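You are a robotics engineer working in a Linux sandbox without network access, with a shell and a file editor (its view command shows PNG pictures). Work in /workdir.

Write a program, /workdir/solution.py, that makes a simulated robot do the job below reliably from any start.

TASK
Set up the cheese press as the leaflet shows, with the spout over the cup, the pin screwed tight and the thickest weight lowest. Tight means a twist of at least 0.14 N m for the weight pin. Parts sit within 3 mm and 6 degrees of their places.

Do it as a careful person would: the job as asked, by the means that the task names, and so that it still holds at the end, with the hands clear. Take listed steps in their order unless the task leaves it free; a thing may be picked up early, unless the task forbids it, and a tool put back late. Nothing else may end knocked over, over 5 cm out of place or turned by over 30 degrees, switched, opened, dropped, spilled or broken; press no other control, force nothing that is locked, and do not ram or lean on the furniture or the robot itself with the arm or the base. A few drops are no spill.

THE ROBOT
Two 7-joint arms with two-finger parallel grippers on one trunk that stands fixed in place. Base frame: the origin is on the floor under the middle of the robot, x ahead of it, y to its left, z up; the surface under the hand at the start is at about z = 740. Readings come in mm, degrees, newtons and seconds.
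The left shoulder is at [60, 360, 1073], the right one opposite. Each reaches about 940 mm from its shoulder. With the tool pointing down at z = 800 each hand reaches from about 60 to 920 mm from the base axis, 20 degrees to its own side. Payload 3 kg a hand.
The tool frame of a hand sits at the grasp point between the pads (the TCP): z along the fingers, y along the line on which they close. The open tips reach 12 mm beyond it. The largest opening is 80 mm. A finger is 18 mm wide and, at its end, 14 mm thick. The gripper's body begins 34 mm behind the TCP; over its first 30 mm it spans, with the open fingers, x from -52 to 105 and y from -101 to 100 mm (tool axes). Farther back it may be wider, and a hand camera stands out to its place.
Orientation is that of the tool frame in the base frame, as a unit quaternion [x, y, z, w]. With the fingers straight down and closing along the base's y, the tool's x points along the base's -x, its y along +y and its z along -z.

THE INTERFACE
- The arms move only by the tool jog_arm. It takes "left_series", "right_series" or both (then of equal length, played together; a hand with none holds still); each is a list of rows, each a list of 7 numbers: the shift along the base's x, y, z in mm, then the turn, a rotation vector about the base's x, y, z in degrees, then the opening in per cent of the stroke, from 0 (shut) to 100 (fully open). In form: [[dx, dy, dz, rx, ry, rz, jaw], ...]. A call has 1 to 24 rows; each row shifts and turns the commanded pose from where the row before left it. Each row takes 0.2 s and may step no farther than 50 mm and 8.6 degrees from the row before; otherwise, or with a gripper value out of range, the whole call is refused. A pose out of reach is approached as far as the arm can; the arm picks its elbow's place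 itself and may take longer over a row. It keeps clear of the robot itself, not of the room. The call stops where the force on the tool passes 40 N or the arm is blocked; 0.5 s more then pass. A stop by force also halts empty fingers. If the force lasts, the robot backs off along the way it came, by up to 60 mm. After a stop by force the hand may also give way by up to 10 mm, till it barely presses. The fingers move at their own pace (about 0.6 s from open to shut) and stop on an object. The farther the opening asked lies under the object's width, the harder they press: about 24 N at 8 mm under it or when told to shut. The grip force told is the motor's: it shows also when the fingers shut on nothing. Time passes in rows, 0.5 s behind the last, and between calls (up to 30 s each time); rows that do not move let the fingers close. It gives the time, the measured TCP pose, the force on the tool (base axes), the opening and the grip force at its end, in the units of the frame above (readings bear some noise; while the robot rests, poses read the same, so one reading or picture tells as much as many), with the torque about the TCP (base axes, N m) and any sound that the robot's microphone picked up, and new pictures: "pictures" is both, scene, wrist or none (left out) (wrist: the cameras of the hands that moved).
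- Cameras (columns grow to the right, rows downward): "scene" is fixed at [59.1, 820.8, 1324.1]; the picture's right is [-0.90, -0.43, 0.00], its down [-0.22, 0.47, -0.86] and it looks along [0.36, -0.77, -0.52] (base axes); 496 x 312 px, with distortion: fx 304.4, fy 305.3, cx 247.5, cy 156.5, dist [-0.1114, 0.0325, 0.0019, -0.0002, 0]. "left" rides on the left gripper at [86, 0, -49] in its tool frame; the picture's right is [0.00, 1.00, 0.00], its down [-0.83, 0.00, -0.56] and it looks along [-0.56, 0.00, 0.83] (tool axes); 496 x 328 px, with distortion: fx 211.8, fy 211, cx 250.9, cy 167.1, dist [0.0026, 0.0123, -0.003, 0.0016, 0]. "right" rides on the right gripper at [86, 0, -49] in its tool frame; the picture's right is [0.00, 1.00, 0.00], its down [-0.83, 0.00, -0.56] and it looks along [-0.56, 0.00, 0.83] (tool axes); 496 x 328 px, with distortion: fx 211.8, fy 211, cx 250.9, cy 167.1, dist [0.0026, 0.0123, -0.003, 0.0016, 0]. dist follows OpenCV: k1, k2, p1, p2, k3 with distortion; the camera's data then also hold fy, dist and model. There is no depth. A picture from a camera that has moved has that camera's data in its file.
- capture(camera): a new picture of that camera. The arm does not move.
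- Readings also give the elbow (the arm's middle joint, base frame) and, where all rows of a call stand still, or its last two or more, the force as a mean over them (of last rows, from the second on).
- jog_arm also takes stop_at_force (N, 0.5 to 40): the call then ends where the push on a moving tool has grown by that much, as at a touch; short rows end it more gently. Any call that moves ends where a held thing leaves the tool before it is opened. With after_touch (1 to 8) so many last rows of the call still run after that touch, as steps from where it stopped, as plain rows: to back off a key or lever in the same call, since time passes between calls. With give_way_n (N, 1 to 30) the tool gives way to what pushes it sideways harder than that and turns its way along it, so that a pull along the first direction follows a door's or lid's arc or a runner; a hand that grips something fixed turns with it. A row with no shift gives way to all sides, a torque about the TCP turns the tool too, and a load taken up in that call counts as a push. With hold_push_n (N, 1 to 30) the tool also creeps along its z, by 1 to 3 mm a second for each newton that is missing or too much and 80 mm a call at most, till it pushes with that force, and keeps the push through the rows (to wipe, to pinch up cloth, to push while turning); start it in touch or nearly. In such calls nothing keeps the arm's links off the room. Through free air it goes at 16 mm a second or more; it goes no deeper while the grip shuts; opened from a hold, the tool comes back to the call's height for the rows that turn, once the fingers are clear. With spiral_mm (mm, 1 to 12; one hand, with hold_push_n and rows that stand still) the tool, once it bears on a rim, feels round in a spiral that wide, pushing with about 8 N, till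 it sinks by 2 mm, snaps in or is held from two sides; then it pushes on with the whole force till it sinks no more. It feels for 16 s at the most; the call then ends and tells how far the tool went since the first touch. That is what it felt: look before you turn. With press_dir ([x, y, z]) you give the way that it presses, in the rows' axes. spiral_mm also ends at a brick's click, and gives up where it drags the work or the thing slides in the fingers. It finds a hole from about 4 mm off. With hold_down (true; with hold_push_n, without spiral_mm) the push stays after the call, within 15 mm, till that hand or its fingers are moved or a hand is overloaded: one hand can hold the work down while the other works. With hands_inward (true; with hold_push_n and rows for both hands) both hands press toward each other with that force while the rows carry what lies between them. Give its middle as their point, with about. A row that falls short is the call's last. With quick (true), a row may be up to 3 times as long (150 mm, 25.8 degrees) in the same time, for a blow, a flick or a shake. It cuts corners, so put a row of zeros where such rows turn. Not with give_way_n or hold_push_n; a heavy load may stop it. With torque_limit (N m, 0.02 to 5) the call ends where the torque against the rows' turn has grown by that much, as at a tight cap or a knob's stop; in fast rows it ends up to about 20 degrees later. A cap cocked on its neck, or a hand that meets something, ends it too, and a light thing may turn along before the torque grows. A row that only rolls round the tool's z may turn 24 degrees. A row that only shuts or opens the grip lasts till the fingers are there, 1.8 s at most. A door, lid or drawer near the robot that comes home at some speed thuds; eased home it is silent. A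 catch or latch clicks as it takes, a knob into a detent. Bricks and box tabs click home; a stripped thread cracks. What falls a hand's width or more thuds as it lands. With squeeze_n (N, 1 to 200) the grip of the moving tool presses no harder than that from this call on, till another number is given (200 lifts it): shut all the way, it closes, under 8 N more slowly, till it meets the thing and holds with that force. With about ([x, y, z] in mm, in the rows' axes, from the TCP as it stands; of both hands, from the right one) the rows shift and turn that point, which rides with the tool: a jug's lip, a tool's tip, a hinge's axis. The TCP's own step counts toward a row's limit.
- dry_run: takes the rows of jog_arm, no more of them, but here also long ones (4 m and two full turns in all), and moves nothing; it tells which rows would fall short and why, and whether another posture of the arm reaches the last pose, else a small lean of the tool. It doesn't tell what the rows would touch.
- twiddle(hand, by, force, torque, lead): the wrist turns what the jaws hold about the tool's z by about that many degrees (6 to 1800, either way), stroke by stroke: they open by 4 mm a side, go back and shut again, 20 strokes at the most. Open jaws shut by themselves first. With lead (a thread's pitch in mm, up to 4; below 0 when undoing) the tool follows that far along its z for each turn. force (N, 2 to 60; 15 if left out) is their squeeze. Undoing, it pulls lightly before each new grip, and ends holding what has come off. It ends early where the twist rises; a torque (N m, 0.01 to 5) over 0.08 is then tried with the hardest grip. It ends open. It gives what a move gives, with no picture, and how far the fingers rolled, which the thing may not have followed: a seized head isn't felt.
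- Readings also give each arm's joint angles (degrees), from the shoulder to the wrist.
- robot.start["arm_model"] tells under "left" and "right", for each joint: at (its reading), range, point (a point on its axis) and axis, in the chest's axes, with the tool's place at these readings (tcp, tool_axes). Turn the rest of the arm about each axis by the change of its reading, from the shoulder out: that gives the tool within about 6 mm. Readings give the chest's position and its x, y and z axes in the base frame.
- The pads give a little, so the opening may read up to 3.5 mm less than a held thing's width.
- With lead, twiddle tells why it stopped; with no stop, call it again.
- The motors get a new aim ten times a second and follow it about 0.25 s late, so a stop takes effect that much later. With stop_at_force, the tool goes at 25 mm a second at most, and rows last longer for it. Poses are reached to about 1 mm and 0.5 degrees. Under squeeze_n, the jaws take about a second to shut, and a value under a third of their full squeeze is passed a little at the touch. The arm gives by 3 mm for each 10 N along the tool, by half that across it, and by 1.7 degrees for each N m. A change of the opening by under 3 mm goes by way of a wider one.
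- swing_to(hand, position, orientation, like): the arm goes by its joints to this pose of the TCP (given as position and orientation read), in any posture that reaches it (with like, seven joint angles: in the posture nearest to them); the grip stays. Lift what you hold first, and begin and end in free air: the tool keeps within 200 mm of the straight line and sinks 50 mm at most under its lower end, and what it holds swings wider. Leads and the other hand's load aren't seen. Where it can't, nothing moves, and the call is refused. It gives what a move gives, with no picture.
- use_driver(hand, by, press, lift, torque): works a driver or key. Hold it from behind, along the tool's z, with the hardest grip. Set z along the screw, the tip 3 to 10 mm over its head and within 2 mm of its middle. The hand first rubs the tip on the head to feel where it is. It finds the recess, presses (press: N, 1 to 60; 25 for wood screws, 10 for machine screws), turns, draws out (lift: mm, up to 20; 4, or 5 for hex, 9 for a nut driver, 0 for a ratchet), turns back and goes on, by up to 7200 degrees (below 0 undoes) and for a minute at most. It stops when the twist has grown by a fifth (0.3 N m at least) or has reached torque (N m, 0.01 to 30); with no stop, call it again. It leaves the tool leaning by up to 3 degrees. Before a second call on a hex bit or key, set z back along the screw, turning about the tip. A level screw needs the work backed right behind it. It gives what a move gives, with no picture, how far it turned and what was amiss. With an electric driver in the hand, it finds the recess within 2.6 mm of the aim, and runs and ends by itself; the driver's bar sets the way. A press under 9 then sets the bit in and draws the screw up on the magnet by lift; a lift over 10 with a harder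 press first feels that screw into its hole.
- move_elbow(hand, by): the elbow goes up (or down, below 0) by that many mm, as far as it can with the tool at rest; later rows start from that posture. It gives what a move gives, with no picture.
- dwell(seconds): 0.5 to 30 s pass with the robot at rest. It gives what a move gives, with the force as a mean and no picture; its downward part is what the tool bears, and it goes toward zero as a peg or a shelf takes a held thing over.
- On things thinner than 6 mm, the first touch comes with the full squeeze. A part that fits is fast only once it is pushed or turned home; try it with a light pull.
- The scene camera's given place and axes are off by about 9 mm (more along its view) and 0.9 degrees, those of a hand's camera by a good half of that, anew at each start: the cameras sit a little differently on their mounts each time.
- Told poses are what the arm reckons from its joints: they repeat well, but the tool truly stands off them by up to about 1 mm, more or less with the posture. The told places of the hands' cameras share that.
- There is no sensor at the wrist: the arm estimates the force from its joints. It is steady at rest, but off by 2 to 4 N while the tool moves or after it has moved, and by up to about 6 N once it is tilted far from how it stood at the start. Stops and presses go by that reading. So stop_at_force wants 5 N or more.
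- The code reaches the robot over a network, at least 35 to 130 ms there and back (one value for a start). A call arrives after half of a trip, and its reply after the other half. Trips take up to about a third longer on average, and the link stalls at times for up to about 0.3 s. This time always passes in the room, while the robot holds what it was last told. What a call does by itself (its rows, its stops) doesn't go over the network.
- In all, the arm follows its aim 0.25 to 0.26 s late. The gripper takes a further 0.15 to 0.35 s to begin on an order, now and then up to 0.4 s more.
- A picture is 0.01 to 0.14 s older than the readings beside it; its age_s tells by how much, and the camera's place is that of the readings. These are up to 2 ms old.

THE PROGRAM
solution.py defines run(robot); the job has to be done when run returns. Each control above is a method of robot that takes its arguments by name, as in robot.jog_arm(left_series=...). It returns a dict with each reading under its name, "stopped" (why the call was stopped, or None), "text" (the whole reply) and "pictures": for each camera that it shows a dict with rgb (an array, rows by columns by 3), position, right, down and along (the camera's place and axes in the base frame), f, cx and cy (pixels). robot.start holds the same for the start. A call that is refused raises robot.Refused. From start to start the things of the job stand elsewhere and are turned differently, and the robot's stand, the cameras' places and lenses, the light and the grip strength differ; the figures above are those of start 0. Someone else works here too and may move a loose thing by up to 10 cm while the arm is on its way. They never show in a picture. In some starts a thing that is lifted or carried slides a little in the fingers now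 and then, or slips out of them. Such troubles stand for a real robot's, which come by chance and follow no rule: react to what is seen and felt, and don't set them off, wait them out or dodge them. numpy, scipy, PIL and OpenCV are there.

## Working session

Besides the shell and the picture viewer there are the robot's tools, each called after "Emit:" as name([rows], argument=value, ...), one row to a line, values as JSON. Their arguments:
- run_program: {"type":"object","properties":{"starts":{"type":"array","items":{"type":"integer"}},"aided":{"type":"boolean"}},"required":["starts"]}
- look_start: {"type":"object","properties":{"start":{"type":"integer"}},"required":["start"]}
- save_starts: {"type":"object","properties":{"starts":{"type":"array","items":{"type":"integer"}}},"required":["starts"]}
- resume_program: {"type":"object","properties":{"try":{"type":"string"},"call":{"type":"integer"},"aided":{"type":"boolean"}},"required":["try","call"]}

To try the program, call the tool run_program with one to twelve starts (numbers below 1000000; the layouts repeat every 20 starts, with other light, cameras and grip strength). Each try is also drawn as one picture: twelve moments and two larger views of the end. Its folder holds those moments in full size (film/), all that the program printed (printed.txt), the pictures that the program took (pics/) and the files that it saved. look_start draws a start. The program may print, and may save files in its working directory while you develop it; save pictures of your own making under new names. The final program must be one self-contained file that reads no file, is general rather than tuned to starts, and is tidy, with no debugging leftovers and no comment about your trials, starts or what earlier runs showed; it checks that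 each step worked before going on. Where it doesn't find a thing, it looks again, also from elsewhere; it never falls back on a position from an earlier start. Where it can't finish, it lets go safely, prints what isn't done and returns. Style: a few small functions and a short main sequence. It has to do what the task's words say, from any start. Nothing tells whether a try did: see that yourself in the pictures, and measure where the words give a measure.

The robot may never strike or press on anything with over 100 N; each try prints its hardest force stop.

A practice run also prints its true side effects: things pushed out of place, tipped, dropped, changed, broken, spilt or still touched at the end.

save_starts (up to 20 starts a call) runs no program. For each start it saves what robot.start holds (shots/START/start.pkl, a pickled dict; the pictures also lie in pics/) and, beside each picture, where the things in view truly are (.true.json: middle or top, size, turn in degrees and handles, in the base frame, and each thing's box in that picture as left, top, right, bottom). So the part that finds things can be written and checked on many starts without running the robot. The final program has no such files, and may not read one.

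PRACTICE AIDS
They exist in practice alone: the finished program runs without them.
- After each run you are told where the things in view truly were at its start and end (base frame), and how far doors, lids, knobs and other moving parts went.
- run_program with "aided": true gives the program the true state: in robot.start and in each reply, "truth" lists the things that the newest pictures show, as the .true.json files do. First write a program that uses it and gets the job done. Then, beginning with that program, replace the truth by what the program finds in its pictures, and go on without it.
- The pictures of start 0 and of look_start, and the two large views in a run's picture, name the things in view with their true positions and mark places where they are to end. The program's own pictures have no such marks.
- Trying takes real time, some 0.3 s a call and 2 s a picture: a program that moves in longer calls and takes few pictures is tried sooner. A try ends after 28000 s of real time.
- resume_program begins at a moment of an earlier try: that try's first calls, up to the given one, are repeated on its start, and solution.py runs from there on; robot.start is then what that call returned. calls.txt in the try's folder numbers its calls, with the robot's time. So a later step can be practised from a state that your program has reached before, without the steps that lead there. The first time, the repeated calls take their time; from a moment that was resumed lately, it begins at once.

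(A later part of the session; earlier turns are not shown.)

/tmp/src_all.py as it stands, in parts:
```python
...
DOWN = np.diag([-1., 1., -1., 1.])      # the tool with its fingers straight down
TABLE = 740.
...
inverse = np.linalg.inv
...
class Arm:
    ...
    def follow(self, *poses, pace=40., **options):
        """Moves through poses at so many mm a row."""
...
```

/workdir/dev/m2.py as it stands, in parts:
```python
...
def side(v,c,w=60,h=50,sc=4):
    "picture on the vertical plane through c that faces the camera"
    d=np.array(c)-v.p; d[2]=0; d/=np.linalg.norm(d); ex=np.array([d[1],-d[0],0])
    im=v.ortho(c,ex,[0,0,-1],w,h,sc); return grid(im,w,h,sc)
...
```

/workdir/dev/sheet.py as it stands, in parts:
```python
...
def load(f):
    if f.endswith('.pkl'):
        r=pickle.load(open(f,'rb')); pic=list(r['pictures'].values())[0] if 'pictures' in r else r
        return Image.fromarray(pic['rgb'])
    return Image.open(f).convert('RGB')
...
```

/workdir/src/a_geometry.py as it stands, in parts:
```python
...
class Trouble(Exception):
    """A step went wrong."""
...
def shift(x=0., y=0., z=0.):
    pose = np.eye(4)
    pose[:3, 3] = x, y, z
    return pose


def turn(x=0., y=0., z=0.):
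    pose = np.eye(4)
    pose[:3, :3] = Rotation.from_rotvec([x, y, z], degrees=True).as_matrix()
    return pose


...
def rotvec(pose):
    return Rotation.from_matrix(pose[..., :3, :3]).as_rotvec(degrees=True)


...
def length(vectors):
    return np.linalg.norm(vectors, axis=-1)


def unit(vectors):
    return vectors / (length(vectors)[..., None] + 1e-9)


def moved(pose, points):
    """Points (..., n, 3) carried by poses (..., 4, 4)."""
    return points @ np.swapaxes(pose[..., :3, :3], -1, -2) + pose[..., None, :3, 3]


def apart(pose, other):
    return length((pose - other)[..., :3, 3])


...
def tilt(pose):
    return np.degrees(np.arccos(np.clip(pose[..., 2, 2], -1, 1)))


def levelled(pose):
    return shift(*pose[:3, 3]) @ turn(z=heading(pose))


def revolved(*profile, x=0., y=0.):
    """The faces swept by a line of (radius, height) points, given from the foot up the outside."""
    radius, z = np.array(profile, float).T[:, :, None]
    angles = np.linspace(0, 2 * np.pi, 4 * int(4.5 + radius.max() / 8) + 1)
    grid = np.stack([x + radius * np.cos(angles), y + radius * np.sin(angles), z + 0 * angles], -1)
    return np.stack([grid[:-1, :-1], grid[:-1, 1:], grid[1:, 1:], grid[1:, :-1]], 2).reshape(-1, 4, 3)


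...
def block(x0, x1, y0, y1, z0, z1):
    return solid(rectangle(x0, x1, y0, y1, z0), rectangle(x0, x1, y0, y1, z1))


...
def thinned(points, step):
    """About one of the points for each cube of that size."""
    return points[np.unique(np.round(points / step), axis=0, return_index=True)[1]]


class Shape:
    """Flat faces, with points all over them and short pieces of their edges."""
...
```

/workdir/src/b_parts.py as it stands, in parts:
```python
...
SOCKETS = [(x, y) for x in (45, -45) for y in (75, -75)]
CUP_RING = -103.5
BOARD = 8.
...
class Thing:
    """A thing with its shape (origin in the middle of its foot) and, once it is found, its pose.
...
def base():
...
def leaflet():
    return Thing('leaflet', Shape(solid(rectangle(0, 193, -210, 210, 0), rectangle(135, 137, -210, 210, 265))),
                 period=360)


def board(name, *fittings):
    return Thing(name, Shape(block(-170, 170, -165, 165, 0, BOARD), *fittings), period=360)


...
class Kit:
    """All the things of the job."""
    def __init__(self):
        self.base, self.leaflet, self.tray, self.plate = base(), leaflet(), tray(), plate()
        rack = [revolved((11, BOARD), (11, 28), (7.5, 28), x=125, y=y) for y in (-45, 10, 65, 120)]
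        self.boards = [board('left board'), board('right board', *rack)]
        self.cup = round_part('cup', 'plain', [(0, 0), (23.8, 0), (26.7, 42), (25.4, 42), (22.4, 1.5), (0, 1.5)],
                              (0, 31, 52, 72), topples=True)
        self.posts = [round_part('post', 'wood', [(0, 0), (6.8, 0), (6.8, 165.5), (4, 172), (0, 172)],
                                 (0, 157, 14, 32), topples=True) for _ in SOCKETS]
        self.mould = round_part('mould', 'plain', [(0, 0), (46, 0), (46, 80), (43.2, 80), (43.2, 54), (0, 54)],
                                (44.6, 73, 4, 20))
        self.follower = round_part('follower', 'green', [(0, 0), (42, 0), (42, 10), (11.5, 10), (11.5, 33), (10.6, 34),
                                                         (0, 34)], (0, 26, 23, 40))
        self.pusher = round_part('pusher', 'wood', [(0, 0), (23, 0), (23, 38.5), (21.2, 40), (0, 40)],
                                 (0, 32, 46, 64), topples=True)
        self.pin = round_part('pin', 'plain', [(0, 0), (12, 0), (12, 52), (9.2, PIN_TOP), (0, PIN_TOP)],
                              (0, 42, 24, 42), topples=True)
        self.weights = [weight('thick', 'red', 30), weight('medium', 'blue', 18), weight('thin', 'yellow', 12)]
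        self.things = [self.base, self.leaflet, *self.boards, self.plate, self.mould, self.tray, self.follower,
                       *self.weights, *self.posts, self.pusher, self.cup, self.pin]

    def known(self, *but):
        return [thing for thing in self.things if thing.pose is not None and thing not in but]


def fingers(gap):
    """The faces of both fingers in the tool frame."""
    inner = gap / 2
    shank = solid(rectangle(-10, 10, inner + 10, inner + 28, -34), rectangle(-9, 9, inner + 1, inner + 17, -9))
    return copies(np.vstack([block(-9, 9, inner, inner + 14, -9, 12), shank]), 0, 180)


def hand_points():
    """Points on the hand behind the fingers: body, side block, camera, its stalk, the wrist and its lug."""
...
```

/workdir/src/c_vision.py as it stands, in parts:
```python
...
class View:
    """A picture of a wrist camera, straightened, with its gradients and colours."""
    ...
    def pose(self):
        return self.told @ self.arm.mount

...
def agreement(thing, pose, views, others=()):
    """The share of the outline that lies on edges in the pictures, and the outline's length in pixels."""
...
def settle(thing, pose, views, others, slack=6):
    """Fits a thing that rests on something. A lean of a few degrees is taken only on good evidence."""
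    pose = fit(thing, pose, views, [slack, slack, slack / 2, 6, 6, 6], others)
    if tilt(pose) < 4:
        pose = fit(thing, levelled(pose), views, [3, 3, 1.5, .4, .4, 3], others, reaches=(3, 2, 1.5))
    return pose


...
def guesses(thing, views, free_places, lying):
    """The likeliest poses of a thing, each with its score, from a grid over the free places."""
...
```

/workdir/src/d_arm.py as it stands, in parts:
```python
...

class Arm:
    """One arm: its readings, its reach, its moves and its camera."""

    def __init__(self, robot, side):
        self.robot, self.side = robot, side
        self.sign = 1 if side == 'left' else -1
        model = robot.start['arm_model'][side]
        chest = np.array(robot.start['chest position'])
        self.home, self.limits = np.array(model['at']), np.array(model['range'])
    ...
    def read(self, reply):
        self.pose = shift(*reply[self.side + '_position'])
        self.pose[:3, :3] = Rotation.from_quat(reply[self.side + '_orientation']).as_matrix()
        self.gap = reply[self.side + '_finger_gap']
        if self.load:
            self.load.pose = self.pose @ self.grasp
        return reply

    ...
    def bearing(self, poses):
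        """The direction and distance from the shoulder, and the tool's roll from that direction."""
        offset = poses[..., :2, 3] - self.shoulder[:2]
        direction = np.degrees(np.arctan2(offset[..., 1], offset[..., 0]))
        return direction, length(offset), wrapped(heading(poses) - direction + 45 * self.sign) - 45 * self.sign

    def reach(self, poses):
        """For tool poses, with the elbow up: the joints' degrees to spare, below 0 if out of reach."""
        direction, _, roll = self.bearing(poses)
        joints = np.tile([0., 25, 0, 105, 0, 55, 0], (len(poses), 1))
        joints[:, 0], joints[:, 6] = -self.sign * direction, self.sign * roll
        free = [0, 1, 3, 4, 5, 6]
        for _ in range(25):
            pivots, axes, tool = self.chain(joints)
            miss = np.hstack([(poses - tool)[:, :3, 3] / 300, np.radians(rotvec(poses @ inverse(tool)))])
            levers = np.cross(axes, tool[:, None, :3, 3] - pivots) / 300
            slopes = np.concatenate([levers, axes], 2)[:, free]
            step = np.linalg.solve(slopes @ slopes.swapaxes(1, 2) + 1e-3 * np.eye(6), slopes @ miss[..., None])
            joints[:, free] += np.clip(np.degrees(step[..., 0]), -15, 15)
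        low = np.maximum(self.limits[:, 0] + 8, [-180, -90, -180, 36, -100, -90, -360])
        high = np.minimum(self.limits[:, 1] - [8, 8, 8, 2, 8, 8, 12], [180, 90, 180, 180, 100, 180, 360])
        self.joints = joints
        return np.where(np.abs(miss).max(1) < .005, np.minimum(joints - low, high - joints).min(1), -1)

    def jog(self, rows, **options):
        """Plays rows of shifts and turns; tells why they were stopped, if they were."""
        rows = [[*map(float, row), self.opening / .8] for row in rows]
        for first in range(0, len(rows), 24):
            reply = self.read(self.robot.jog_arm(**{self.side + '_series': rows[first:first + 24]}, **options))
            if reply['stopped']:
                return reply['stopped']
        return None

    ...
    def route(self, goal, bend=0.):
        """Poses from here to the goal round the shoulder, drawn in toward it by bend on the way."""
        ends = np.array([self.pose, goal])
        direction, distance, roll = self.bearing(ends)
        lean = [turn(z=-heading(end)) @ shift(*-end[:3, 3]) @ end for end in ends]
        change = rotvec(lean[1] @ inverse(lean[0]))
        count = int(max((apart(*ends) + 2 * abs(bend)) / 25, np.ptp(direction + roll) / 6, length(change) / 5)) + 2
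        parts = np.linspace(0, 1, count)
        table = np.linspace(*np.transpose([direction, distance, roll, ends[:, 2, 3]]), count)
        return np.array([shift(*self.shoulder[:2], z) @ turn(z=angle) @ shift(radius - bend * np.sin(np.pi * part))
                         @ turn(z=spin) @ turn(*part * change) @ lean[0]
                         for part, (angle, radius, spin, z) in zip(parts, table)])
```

```bash
cd /workdir && python3 - <<'E'
s=open('/workdir/src/d_arm.py').read()
s=s.replace("[-180, -90, -180, 36, -100, -90, -360]","[-180, -90, -180, 36, -100, -12, -360]").replace("        self.joints = joints\n","")
s=s.replace('''    def jog(self''','''    def bulk(self, poses):
        """For tool poses: points on the hand behind the fingers, and under the wrist and the forearm."""
        inward = unit((self.shoulder - poses[:, :3, 3]) * [1, 1, 0])
        across = np.cross([0, 0, 1], inward)
        axis = poses[:, :3, 2]
        wrist = poses[:, :3, 3] - 207 * axis + 88 * unit(np.cross(axis, across))
        frames = np.stack([inward, across, np.cross(inward, across)], 1)
        return np.hstack([moved(poses, HAND), wrist[:, None] + WRIST @ frames])

    def jog(self''')
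s=s.replace('''class Arm:''','''HAND = hand_points()
WRIST = np.array([(x, y, -np.sqrt(52 ** 2 - x * x) if x < 15 else .35 * x - 55)
                  for x in range(-50, 200, 10) for y in range(-120, 121, 10)])


class Arm:''')
s+='''    def vantage(self, point, roll, z):
        """A tool pose at that height from which the camera sees the point, or None."""
        direction = self.bearing(shift(*point))[0]
        tools = np.array([turn(z=direction - self.sign * roll) @ turn(y=lean) @ DOWN for lean in (15, 30, 0, 45, -15)])
        eyes, sights = tools[:, :3, :3] @ [86, 0, -49], tools[:, :3, :3] @ [-.53, 0, .85]
        tools[:, :3, 3] = point - eyes + sights * (z + eyes[:, 2:] - point[2]) / sights[:, 2:]
        return next(iter(tools[self.reach(tools) > 8]), None)


'''
s=s.replace("""table)])


    def vantage""","""table)])

    def vantage""")
open('/workdir/src/d_arm.py','w').write(s)
s=open('/workdir/src/b_parts.py').read()
s=s.replace('''def board(name, *fittings):
    return Thing(name, Shape(block(-170, 170, -165, 165, 0, BOARD), *fittings), period=360)
''','''def board():
    return Thing('board', Shape(block(-170, 170, -165, 165, 0, BOARD)), period=360)
''').replace('''        rack = [revolved((11, BOARD), (11, 28), (7.5, 28), x=125, y=y) for y in (-45, 10, 65, 120)]
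        self.boards = [board('left board'), board('right board', *rack)]
''','''        self.boards = [board(), board()]
        self.holders = [Thing('holder', Shape(revolved((11, 0), (11, 20), (7.3, 20)))) for _ in SOCKETS]
''').replace("*self.posts, self.pusher, self.cup, self.pin]","*self.posts, *self.holders, self.pusher, self.cup, self.pin]").replace("(0, 31, 52, 72)","(0, 33, 52, 72)")
open('/workdir/src/b_parts.py','w').write(s)
E
cat > src/e_plan.py <<'E'
# ---------------------------------------------------------------- choosing grips and ways

MARGINS = (2, 4, 6, 9, 13, 20)
CRAMP = np.array([np.inf, 12, 5, 2.5, 1, .4, 0])        # the cost of keeping only so many of the margins
SPINS = np.arange(0, 360, 5)
TURNS = np.array([turn(z=spin) for spin in SPINS])
PITCHES = (0, 10, -10, 20, -20, 30, -30, 42, -42, 65, -65)
LOOK = 85.                                              # how far over its goal the hand takes its first look


class Heights:
    """The height of some things over each square mm of the table, widened by each of the margins."""

    def __init__(self, things):
        top = np.full((1400, 1900), TABLE, 'f4')
        for thing in things:
            points = moved(thing.pose, thing.shape.skin)
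            np.maximum.at(top.ravel(), self.cells(points), points[:, 2].astype('f4'))
        self.layers = []
        for width in range(1, MARGINS[-1] + 1):
            top = cv2.dilate(top, cv2.getStructuringElement(cv2.MORPH_CROSS if width % 3 != 2 else cv2.MORPH_RECT, (3, 3)))
            if width in MARGINS:
                self.layers.append(top.ravel())

    @staticmethod
    def cells(points):
        return np.clip(points[..., :2] + [150.5, 950.5], 0, [1399, 1899]).astype(int) @ [1900, 1]

    def at(self, points, layer=0):
        return self.layers[layer][self.cells(points)]

    def rise(self, points, layers=slice(None)):
        """How far each set of points has to rise to be clear, for each margin."""
        cells = self.cells(points)
        return np.array([(layer[cells] - points[..., 2]).max(-1) for layer in self.layers[layers]])

    def headroom(self, arm, tools, held):
        """How far tool poses have to rise for travel, with the points that are held in the tool frame."""
        points = np.hstack([arm.bulk(tools), moved(tools, held)])
        return np.maximum(self.rise(points, slice(-1, None))[0] + 16, TABLE + 95 - points[..., 2].min(1))


@functools.cache
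def finger_points(opening):
    return thinned(Shape(fingers(opening)).skin, 3)


def raised(poses, heights):
    return poses + np.multiply.outer(heights, shift(z=1) - np.eye(4))


def grips(part, pitches=PITCHES):
    """Tool poses in a part's frame, in families that differ by a turn about its axis, the straightest first."""
    radius, height, width, _ = part.pinch
    for pitch in pitches:
        steep = abs(pitch) > 40
        if part.topples or not steep:
            back = -np.sign(pitch) * max(0, 16.5 - width / 2) * steep
            tips = 12 * np.cos(np.radians(pitch)) + 9 * np.sin(np.radians(abs(pitch)))
            for flip in (0, 180)[:1 + bool(radius)]:
                yield pitch, TURNS @ shift(0, radius, height + tips - 12) @ turn(z=flip) @ shift(back) @ turn(y=-pitch) @ DOWN


def strain(arm, part, pose, tools, heights):
    """How awkward it is to hold a part at a pose with each tool pose: inf if out of reach or blocked."""
    direction, _, roll = arm.bearing(tools)
    cost = (tilt(tools @ DOWN) / 16) ** 2 + (roll / 110) ** 2 + (12 * tools[:, 2, 1]) ** 2 / 4
    cost[(tools[:, 1, 3] * arm.sign < -260) | (tools[:, 2, 2] > -.3)] = np.inf
    spare = arm.reach(tools)
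    cost[spare < 0] = np.inf
    live = np.isfinite(cost)
    if live.any():
        tools, tips = tools[live], finger_points(part.pinch[3])
        body = (heights.rise(arm.bulk(tools)) < -2).sum(0)
        jaws = (heights.rise(moved(tools, tips)) < 1).sum(0)
        held = moved(inverse(tools) @ pose, part.shape.sparse[::3])
        held = np.hstack([held, np.broadcast_to(tips[::5], (len(tools), *tips[::5].shape))])
        spare = np.minimum(spare[live], arm.reach(raised(tools, np.maximum(heights.headroom(arm, tools, held), LOOK))))
        cost[live] += CRAMP[body] + CRAMP[jaws] / 2 + np.where(spare < 0, np.inf, 4 * np.exp(-spare / 8))
    return cost


def clear_of(part, family):
    """Which grips of a family keep the hand off the part itself."""
    rest = Thing(part.name, part.shape)
    rest.pose = shift(500, 0, TABLE + 200)
    tools = rest.pose @ family
    points = moved(tools, np.vstack([HAND, finger_points(part.pinch[3])]))
    return Heights([rest]).rise(points, slice(1))[0] < 1


def best_grip(arms, part, start, goal, heights, pitches=PITCHES):
    """The cost, the arm and the grip that take a part best from one pose to another."""
    paired = (SPINS[:, None] - SPINS) % (part.period or 5) == 0
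    best = np.inf, None, None
    for pitch, family in grips(part, pitches):
        if tilt(start) < 45 and (pitch / 16) ** 2 > best[0]:
            break
        for arm in arms:
            taking = strain(arm, part, start, start @ family, heights) + (arm.sign * start[1, 3] < 0)
            if np.isfinite(taking).any():
                giving = strain(arm, part, goal, goal @ family, heights)
                costs = taking + np.where(paired, giving, np.inf).min(1)
                if costs.min() < best[0]:
                    costs[~clear_of(part, family)] = np.inf
                if costs.min() < best[0]:
                    best = costs.min(), arm, family[costs.argmin()]
    return best


def best_way(arm, goal, heights):
    """Poses that take the hand and its load over the things to the goal."""
    held = finger_points(round(arm.opening if not arm.load else arm.gap))
    if arm.load:
        held = np.vstack([held, moved(arm.grasp, arm.load.shape.sparse)])
    best, way = np.inf, None
    for bend in (0, 60, -60, 130, 220):
        poses = arm.route(goal, bend)
        least = poses[:, 2, 3] + np.maximum(heights.headroom(arm, poses, held), 0)
        steps = np.abs(np.subtract.outer(*[np.arange(len(poses))] * 2))
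        poses[:, 2, 3] = (least - 15 * np.maximum(steps - 2, 0)).max(1)
        cost = poses[:, 2, 3].max() + abs(bend) / 2 + 1000 * (arm.reach(poses) < 0).sum()
        if cost < best:
            best, way = cost, poses
        if best < max(arm.pose[2, 3], goal[2, 3], way[0, 2, 3], way[-1, 2, 3]) + 30:
            break
    return way


E
cat > dev/truthkit.py <<'E'
NAMES={'base':'press base','tray':'drip tray','mould':'filled cheese mould','follower':'mould follower','pusher':'pusher block','plate':'press plate','pin':'weight pin','cup':'whey cup','post':'guide post','thick weight':'thick weight','medium weight':'medium weight','thin weight':'thin weight','board':'parts board','leaflet':'leaflet'}
def true_pose(thing,t):
    p=shift(*t['centre'])@turn(z=t['yaw']+90)
    if t['tilt']>45: p=p@turn(z=-90)@turn(x=90)
    m=thing.shape.middle.copy()
    if thing.name=='board': return shift(*t['centre'][:2],740)@turn(z=t['yaw']+90)
    return p@shift(*-m)
def layout(s):
    th={}
    for c in ['scene','left','right']:
        for t in json.load(open(f'/workdir/shots/{s}/pics/000_{c}.true.json'))['things']: th[(t['name'],tuple(t['centre']))]=t
    return list(th.values())
def truth_kit(s,kit):
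    th=layout(s)
    for t in kit.things: t.pose=None
    for t in kit.things:
        c=[x for x in th if x['name']==NAMES.get(t.name)]
        if c: t.pose=true_pose(t,c[0]); th.remove(c[0])
    for h,p in zip(kit.holders,kit.posts): h.pose=p.pose.copy()
    return kit
E
cat > dev/t_plan.py <<'E'
exec(open('/workdir/dev/lib.py').read()); exec(open('/workdir/dev/truthkit.py').read())
kit=Kit()
for s in map(int,sys.argv[1:]):
    rb=types.SimpleNamespace(start=pickle.load(open(f'/workdir/shots/{s}/start.pkl','rb'))); arms=[Arm(rb,'left'),Arm(rb,'right')]
    truth_kit(s,kit); B=kit.base.pose
    if kit.leaflet.pose is None: kit.leaflet.pose=shift(moved(B,kit.base.shape.middle[None])[0,0]+170,B[1,3],740)@turn(z=5)
    socks=sorted(SOCKETS,key=lambda q:-apart(B@shift(*q),kit.posts[0].pose)); posts=sorted(kit.posts,key=lambda p:apart(p.pose,B))
    steps=[(kit.cup,shift(CUP_RING,0,3.5))]+[(p,shift(*q,28)) for p,q in zip(posts,socks)]+[(kit.tray,shift(z=50)),(kit.mould,shift(z=54)),(kit.follower,shift(z=109)),(kit.pusher,shift(z=119)),(kit.plate,shift(z=159)),(kit.pin,shift(z=193))]+[(w,shift(z=z)) for w,z in zip(kit.weights,(188,203,221))]
    t0=time.time(); out=[]
    for part,seat in steps:
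        H=Heights(kit.known(part)); c,arm,g=best_grip(arms,part,part.pose,B@seat,H,(0,) if part is kit.pin else PITCHES)
        out.append(f"{part.name[:5]} "+(f"{c:.1f}{arm.side[0]}/{tilt(g@DOWN):.0f}" if arm else 'NONE')); part.pose=B@seat
    print(s,' '.join(out),round(time.time()-t0),flush=True)
E
OMP_NUM_THREADS=1 python3 dev/t_plan.py 0 2 4 6 8 10 12 14 16 18 > /tmp/a.txt 2>&1 & OMP_NUM_THREADS=1 python3 dev/t_plan.py 1 3 5 7 9 11 13 15 17 19; wait; cat /tmp/a.txt
```

```text
1 cup 0.8r/0 post 0.1r/0 post 0.1r/0 post 0.1r/0 post 0.0r/0 tray 7.3l/0 mould 1.2l/0 follo 1.7r/0 pushe 0.6r/0 plate 0.0l/0 pin NONE thick 0.4r/0 mediu 0.9r/0 thin  2.4r/10 8
3 cup 0.6r/0 post 0.1r/0 post 1.0r/10 post 0.1r/0 post 0.0r/0 tray 5.6r/10 mould 1.6l/0 follo 1.6r/0 pushe 0.6r/0 plate 0.1l/0 pin NONE thick 0.1r/0 mediu 0.7r/0 thin  0.5r/0 8
5 cup 0.1r/0 post 0.1r/0 post 0.1r/0 post 0.1r/0 post 0.0r/0 tray 6.3l/10 mould 1.4l/0 follo 1.7r/0 pushe 1.2r/0 plate 0.5l/0 pin 0.5r/0 thick 0.2r/0 mediu 0.7r/0 thin  0.1r/0 7
7 cup 0.2r/0 post 0.0r/0 post 0.1r/0 post 0.1r/0 post 0.0r/0 tray 4.2l/10 mould 1.4l/0 follo 1.6r/0 pushe 0.9r/0 plate 0.1l/0 pin 0.3r/0 thick 0.7r/0 mediu 0.8l/0 thin  0.8r/0 8
9 cup 0.2r/0 post 0.1r/0 post 0.1r/0 post 0.2r/0 post 0.0r/0 tray 4.8r/10 mould 2.0l/0 follo 1.6r/0 pushe 2.6r/10 plate 0.1l/0 pin 0.1r/0 thick 4.3r/20 mediu 2.7r/10 thin  0.2r/0 9
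11 cup 0.7r/0 post 0.1r/0 post 0.1r/0 post 0.2r/0 post 0.0r/0 tray 2.8l/10 mould 2.1l/0 follo 2.2r/0 pushe 4.2r/10 plate 0.1l/0 pin 0.0r/0 thick 1.0l/0 mediu 0.6r/0 thin  0.3r/0 7
13 cup 0.2r/0 post 0.1r/0 post 0.1r/0 post 0.2r/0 post 0.0r/0 tray 6.6l/0 mould 1.2l/0 follo 1.7r/0 pushe 0.6r/0 plate 0.0l/0 pin 0.2r/0 thick 1.2r/0 mediu 0.6r/0 thin  0.9r/0 7
15 cup 0.5r/0 post 0.2r/0 post 0.2r/0 post 0.3r/0 post 0.1r/0 tray 2.7l/10 mould 2.4r/0 follo 1.9r/0 pushe 2.6r/10 plate 0.2l/0 pin 0.9r/0 thick 0.2r/0 mediu 9.7r/30 thin  1.0l/0 8
17 cup 0.6r/0 post 0.1r/0 post 0.1r/0 post 0.4r/0 post 0.1r/0 tray 3.2l/10 mould 6.1l/20 follo 1.6r/0 pushe 0.7r/0 plate 0.1l/0 pin NONE thick 2.6r/0 mediu 1.8r/0 thin  0.4r/0 7
19 cup 0.2r/0 post 0.1r/0 post 0.4r/0 post 0.1r/0 post 0.0r/0 tray 2.9l/10 mould 1.4l/0 follo 1.6r/0 pushe 0.5r/0 plate 0.1l/0 pin 0.0r/0 thick 0.0r/0 mediu 0.6r/0 thin  1.1r/0 6
0 cup 0.5r/0 post 0.1r/0 post 0.1r/0 post 0.2r/0 post 0.0r/0 tray 3.2l/10 mould 5.0l/10 follo 5.1r/10 pushe 0.7r/0 plate 0.1l/0 pin 2.0r/0 thick 0.3r/0 mediu 1.0r/0 thin  3.6r/10 8
2 cup 0.2r/0 post 0.0r/0 post 1.0r/10 post 0.1r/0 post 0.0r/0 tray 7.4l/0 mould 1.6l/0 follo 1.6r/0 pushe 2.3r/10 plate 0.0l/0 pin 0.1r/0 thick 0.0r/0 mediu 0.9r/0 thin  0.1r/0 8
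4 cup 0.2r/0 post 0.2r/0 post 2.8r/10 post 0.1r/0 post 0.1r/0 tray 4.1l/10 mould 1.2l/0 follo 1.6r/0 pushe 0.5r/0 plate 0.1l/0 pin 0.2r/0 thick 0.2r/0 mediu 0.7r/0 thin  0.5r/0 6
6 cup 4.4r/10 post 0.2r/0 post 0.6r/0 post 0.1r/0 post 0.0r/0 tray 5.4l/10 mould 1.3l/0 follo 1.4r/0 pushe 0.8r/0 plate 0.2l/0 pin 0.1r/0 thick 3.6r/0 mediu 1.5r/0 thin  0.3r/0 7
8 cup 0.5r/0 post 0.2r/0 post 3.4r/20 post 0.1r/0 post 0.2r/0 tray 4.5l/10 mould 1.2l/0 follo 3.8r/10 pushe 0.6r/0 plate 0.1l/0 pin NONE thick 0.7r/0 mediu 0.6l/0 thin  0.8r/0 8
10 cup 0.4r/0 post 0.2r/0 post 0.7r/0 post 0.1r/0 post 0.0r/0 tray 8.2l/10 mould 3.7l/10 follo 1.7r/0 pushe 0.5r/0 plate 0.1l/0 pin 0.1r/0 thick 5.1r/20 mediu 2.6r/10 thin  1.2r/0 9
12 cup 0.6r/0 post 0.1r/0 post 0.2r/0 post 0.1r/0 post 0.0r/0 tray 20.9r/10 mould 1.3l/0 follo 1.6r/0 pushe 0.5r/0 plate 0.0l/0 pin NONE thick 0.5r/0 mediu 0.8r/0 thin  0.2r/0 7
14 cup 1.2l/0 post 0.1r/0 post 0.1r/0 post 0.2r/0 post 0.0r/0 tray 5.5r/10 mould 4.1l/10 follo 5.0r/10 pushe 0.7r/0 plate 0.1l/0 pin 0.1r/0 thick 0.3r/0 mediu 1.5r/0 thin  0.7r/0 9
16 cup 0.1r/0 post 0.1r/0 post 1.0r/10 post 0.1r/0 post 0.0r/0 tray 6.1l/20 mould 1.5l/0 follo 5.5r/20 pushe 0.6r/0 plate 0.4l/0 pin NONE thick 0.1r/0 mediu 0.7r/0 thin  0.1r/0 7
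18 cup 0.2r/0 post 0.1r/0 post 0.2r/0 post 0.1r/0 post 0.0r/0 tray 5.4l/10 mould 1.7l/0 follo 2.4r/0 pushe 0.6r/0 plate 0.0l/0 pin 0.1r/0 thick 1.8r/0 mediu 0.6r/0 thin  0.2r/0 8
```

```bash
cd /workdir && cat > src/f_bench.py <<'E'
# ---------------------------------------------------------------- working at the table

SURVEY = [(330, 470, 0), (340, 170, 25), (720, 170, 0), (760, 480, -30)]       # x, y to the arm's side, roll
HIGH = 1070.            # the hand passes over everything here
FOUND = .42             # the share of an outline that has to lie on edges


class Bench:
    """The robot with what it knows of the table."""

    def __init__(self, robot):
        self.robot, self.kit = robot, Kit()
        self.arms = [Arm(robot, 'right'), Arm(robot, 'left')]
        self.press = [self.kit.base]        # the parts that are in place

    def heights(self, *but):
        return Heights(self.kit.known(*but))

    # -- moving

    def travel(self, arm, goal):
        """Takes the hand over the things to the goal; the other hand makes way first."""
        for other in self.arms:
            if other is not arm and other.sign * other.pose[1, 3] < 480:
                self.go(other, self.parking(other))
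        self.go(arm, goal)

    def go(self, arm, goal):
        way = best_way(arm, goal, self.heights(arm.load))
        self.expect_free(arm, arm.follow(way[0], pace=20) or arm.follow(*way[1:]))
        if apart(way[-1], goal) > 1:
            self.sink(arm, goal)
        self.expect_free(arm, arm.follow(goal))
        if apart(arm.pose, goal) > 6 or length(rotvec(goal @ inverse(arm.pose))) > 4:
            raise Trouble('the arm fell short of its goal')

    def sink(self, arm, goal):
        """Moves through a narrow place, feeling for anything in the way."""
        for part in np.linspace(1, 0, int(apart(arm.pose, goal) / 60) + 2)[1:]:
            stage = raised(goal, part * (arm.pose - goal)[2, 3])
            if arm.follow(stage, pace=5, stop_at_force=7):
                self.expect_free(arm, arm.follow(stage, pace=5, stop_at_force=7))

    def expect_free(self, arm, stopped):
        self.check_load(arm)
        if stopped:
            raise Trouble('the arm was stopped: ' + stopped)

    def check_load(self, arm):
        if arm.load and arm.gap < max(1.2, arm.load.pinch[2] - 6):
            lost, arm.load = arm.load, None
            raise Trouble(f'the {lost.name} slipped out of the fingers')

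    def parking(self, arm):
        return shift(400, 540 * arm.sign, 1130) @ DOWN

    def view_from(self, arm, point, roll, z=HIGH):
        """A picture of the point in a list, which is empty if the hand can't get there."""
        tool = arm.vantage(np.array(point, float), roll, z)
        if tool is None:
            return []
        self.travel(arm, tool)
        return [arm.look()]

    # -- finding

    def free_places(self, thing, step, near=None):
        """Points on the table and the boards where no other part stands."""
        places = np.stack(np.meshgrid(np.arange(*AREA[:2], step), np.arange(*AREA[2:], step), TABLE), -1).reshape(-1, 3)
        if near is not None:
            places = places[length((places - near[:3, 3])[:, :2]) < 260]
        boards = [board for board in self.kit.boards if board.pose is not None]
        if thing in self.kit.boards:
            return places[np.all([length(places - board.pose[:3, 3]) > 280 for board in boards] + [places[:, 0] > 0], 0)]
        free = self.heights(thing, *boards, *self.kit.holders).at(places) <= TABLE
        places[:, 2] = Heights(boards).at(places)
        return places[free]

    def search(self, thing, views, near=None):
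        """Finds a thing in pictures; tells how well it shows."""
        others = self.kit.known(thing)
        places = functools.partial(self.free_places, thing, near=near)
        poses = [guess for lying in (False, True)[:1 + thing.topples] for guess in guesses(thing, views, places, lying)]
        best, thing.pose = FOUND, None
        for pose, likely in poses:
            if likely < .6 * max(score for _, score in poses):
                continue
            ends = [pose, pose @ turn(y=180) @ shift(z=-2 * thing.shape.middle[2])][:1 + (tilt(pose) > 45)]
            for pose in ends:
                pose = settle(thing, pose, views, others, 12)
                share = agreement(thing, pose, views, others)[0]
                if share > best:
                    best, thing.pose = share, pose
        return thing.pose is not None

    def calibrate(self, arm):
        """Learns the camera's place on the hand from pictures of the base, taken from all round."""
        base = self.kit.base
        for _ in range(3):
            centre = base.pose[:3, 3] + [0, 0, 50]
            views = [view for roll in (-75, -10, 50, 110, 165) for view in self.view_from(arm, centre, roll, 1040)]
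            arm.mount = np.eye(4)
            pose = fit(base, base.pose, views, [10, 10, 5, .05, .05, 5], reaches=(12, 12, 8, 6, 4, 3, 2, 1.5, 1.5), calibrate=True)
            if min(agreement(base, pose, [view])[0] for view in views) > .5:
                base.pose = pose
                return views
            arm.mount = np.eye(4)
            self.find_again(base)
        raise Trouble('the cameras could not be calibrated')

    def overview(self, arm):
        return [view for x, y, roll in SURVEY for view in self.view_from(arm, (x, arm.sign * y, TABLE), roll)]

    def survey(self):
        kit = self.kit
        for arm in self.arms:
            arm.follow(raised(arm.pose, max(0, HIGH - arm.pose[2, 3])))
        views = [view for arm in self.arms[::-1] for view in self.overview(arm)]
        if not self.search(kit.base, views):
            self.find_again(kit.base)
        views += [view for arm in self.arms[::-1] for view in self.calibrate(arm)]
        for thing in kit.things[1:]:
            if thing not in kit.holders:
                self.search(thing, views)
        for holder, post in zip(kit.holders, kit.posts):
            if post.pose is not None and tilt(post.pose) < 10:
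                holder.pose = levelled(post.pose)
        return views

    def find_again(self, thing):
        raise Trouble(f'the {thing.name} was not found')


E
cat > dev/collect.py <<'E'
import pickle,time
def run(robot):
    b=Bench(robot); shots=[]
    cap=robot.capture
    def look(self):
        r=robot.capture(camera=self.side); shots.append(dict(side=self.side,pose=self.pose,gap=self.gap,pic=r['pictures'][self.side],truth=r.get('truth')))
        return View(self,r['pictures'][self.side])
    Arm.look=look
    t=time.time()
    try:
        for arm in b.arms: arm.follow(raised(arm.pose, max(0, HIGH - arm.pose[2, 3])))
        views=[v for arm in b.arms[::-1] for v in b.overview(arm)]
        print('found',b.search(b.kit.base,views),b.kit.base.pose[:3,3].round(1),len(views),round(time.time()-t))
        for arm in b.arms[::-1]:
            vs=b.calibrate(arm); print(arm.side,len(vs),arm.mount[:3,3].round(1),rotvec(arm.mount).round(2),b.kit.base.pose[:3,3].round(1),round(time.time()-t))
    except Trouble as e: print('trouble',e)
    pickle.dump(shots,open('shots.pkl','wb'))
E
cat > dev/build.sh <<'E'
#!/bin/sh
# usage: build.sh [extra files]
cd /workdir && cat src/[a-z]_*.py "$@" > solution.py && python3 -m py_compile solution.py && wc -l solution.py
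E
chmod +x dev/build.sh; dev/build.sh dev/collect.py
```

```text
877 solution.py
```

Emit:
run_program(starts=[1,8], aided=true)

```text
start 1: the program ran to its end; ended at 118 s after 91 calls; force stops 0; side effects: none; picture: runs/012_start1/film.png
truly, at the start (base frame, mm): press base middle [573.0, -31.0, 767.0], turned -88.0 degrees; guide post middle [668.0, -196.0, 834.0], turned -91.0 degrees; guide post middle [666.0, -251.0, 834.0], turned -91.0 degrees; guide post middle [665.0, -306.0, 834.0], turned -91.0 degrees; guide post middle [664.0, -361.0, 834.0], turned -91.0 degrees; drip tray middle [467.0, 154.0, 758.0], turned 86.0 degrees; filled cheese mould middle [524.0, 410.0, 788.0], turned -156.0 degrees; mould follower middle [557.0, -208.0, 765.0], turned -91.0 degrees; pusher block middle [532.0, -452.0, 768.0], turned -67.0 degrees; press plate middle [647.0, 206.0, 780.0], turned -92.0 degrees; thick weight middle [467.0, -299.0, 763.0], turned -17.0 degrees; medium weight middle [402.0, -126.0, 754.0], turned -104.0 degrees; thin weight middle [373.0, -314.0, 754.0], turned 79.0 degrees; whey cup middle [441.0, -442.0, 769.0], turned -54.0 degrees; weight pin middle [701.0, -521.0, 752.0], turned -177.0 degrees; parts board middle [559.0, 254.0, 748.0], turned -92.0 degrees
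truly, at the end (base frame, mm): press base middle [573.0, -31.0, 767.0], turned -88.0 degrees; guide post middle [668.0, -196.0, 834.0], turned -91.0 degrees; guide post middle [666.0, -251.0, 834.0], turned -91.0 degrees; guide post middle [665.0, -306.0, 834.0], turned -91.0 degrees; guide post middle [664.0, -361.0, 834.0], turned -91.0 degrees; drip tray middle [467.0, 154.0, 758.0], turned 86.0 degrees; filled cheese mould middle [524.0, 410.0, 788.0], turned -156.0 degrees; mould follower middle [557.0, -208.0, 765.0], turned -91.0 degrees; pusher block middle [532.0, -452.0, 768.0], turned -67.0 degrees; press plate middle [647.0, 206.0, 780.0], turned -92.0 degrees; thick weight middle [467.0, -299.0, 763.0], turned -17.0 degrees; medium weight middle [402.0, -126.0, 754.0], turned -104.0 degrees; thin weight middle [373.0, -314.0, 754.0], turned 79.0 degrees; whey cup middle [441.0, -442.0, 769.0], turned -54.0 degrees; weight pin middle [701.0, -521.0, 752.0], turned -177.0 degrees; leaflet middle [871.0, -134.0, 873.0], turned -96.0 degrees
found True [608.4 -25.3 730. ] 8 67
left 5 [-0.1  0.9 -0.8] [ 0.17 -0.36 -0.12] [607.6 -29.9 728.6] 101
right 5 [0.4 4.5 5.8] [-0.18  0.   -0.  ] [607.6 -31.  734.9] 144

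start 8: the program ran to its end; ended at 124 s after 92 calls; force stops 0; side effects: none; picture: runs/012_start8/film.png
truly, at the start (base frame, mm): press base middle [670.0, 32.0, 767.0], turned -87.0 degrees; guide post middle [767.0, -152.0, 834.0], turned -90.0 degrees; guide post middle [767.0, -207.0, 834.0], turned -90.0 degrees; guide post middle [767.0, -262.0, 834.0], turned -90.0 degrees; guide post middle [767.0, -317.0, 834.0], turned -90.0 degrees; drip tray middle [538.0, 273.0, 758.0], turned 57.0 degrees; filled cheese mould middle [588.0, 485.0, 788.0], turned -62.0 degrees; mould follower middle [883.0, -322.0, 757.0], turned 124.0 degrees; pusher block middle [607.0, -144.0, 768.0], turned 75.0 degrees; press plate middle [724.0, 278.0, 780.0], turned -96.0 degrees; thick weight middle [459.0, -441.0, 760.0], turned 27.0 degrees; medium weight middle [497.0, 51.0, 749.0], turned 58.0 degrees; thin weight middle [738.0, -478.0, 746.0], turned -1.0 degrees; whey cup middle [828.0, -496.0, 761.0], turned 27.0 degrees; weight pin middle [626.0, -482.0, 752.0], turned -180.0 degrees; parts board middle [642.0, -272.0, 754.0], turned -90.0 degrees
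truly, at the end (base frame, mm): press base middle [670.0, 32.0, 767.0], turned -87.0 degrees; guide post middle [767.0, -152.0, 834.0], turned -90.0 degrees; guide post middle [767.0, -207.0, 834.0], turned -90.0 degrees; guide post middle [767.0, -262.0, 834.0], turned -90.0 degrees; guide post middle [767.0, -317.0, 834.0], turned -90.0 degrees; drip tray middle [538.0, 273.0, 758.0], turned 57.0 degrees; filled cheese mould middle [588.0, 485.0, 788.0], turned -62.0 degrees; mould follower middle [883.0, -322.0, 757.0], turned 124.0 degrees; pusher block middle [607.0, -144.0, 768.0], turned 75.0 degrees; press plate middle [724.0, 278.0, 780.0], turned -96.0 degrees; thick weight middle [459.0, -441.0, 760.0], turned 27.0 degrees; medium weight middle [497.0, 51.0, 749.0], turned 58.0 degrees; thin weight middle [738.0, -478.0, 746.0], turned -1.0 degrees; whey cup middle [828.0, -496.0, 761.0], turned 27.0 degrees; weight pin middle [626.0, -482.0, 752.0], turned -180.0 degrees; leaflet middle [974.0, 42.0, 873.0], turned -81.0 degrees
found True [705.3  33.9 734.8] 8 67
left 5 [-0.5  2.9  1.7] [0.25 0.02 0.04] [704.9  34.7 735.7] 103
right 5 [ 2.  -2.1 -8.4] [-0.05  0.09 -0.03] [704.5  33.9 737.9] 150
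```

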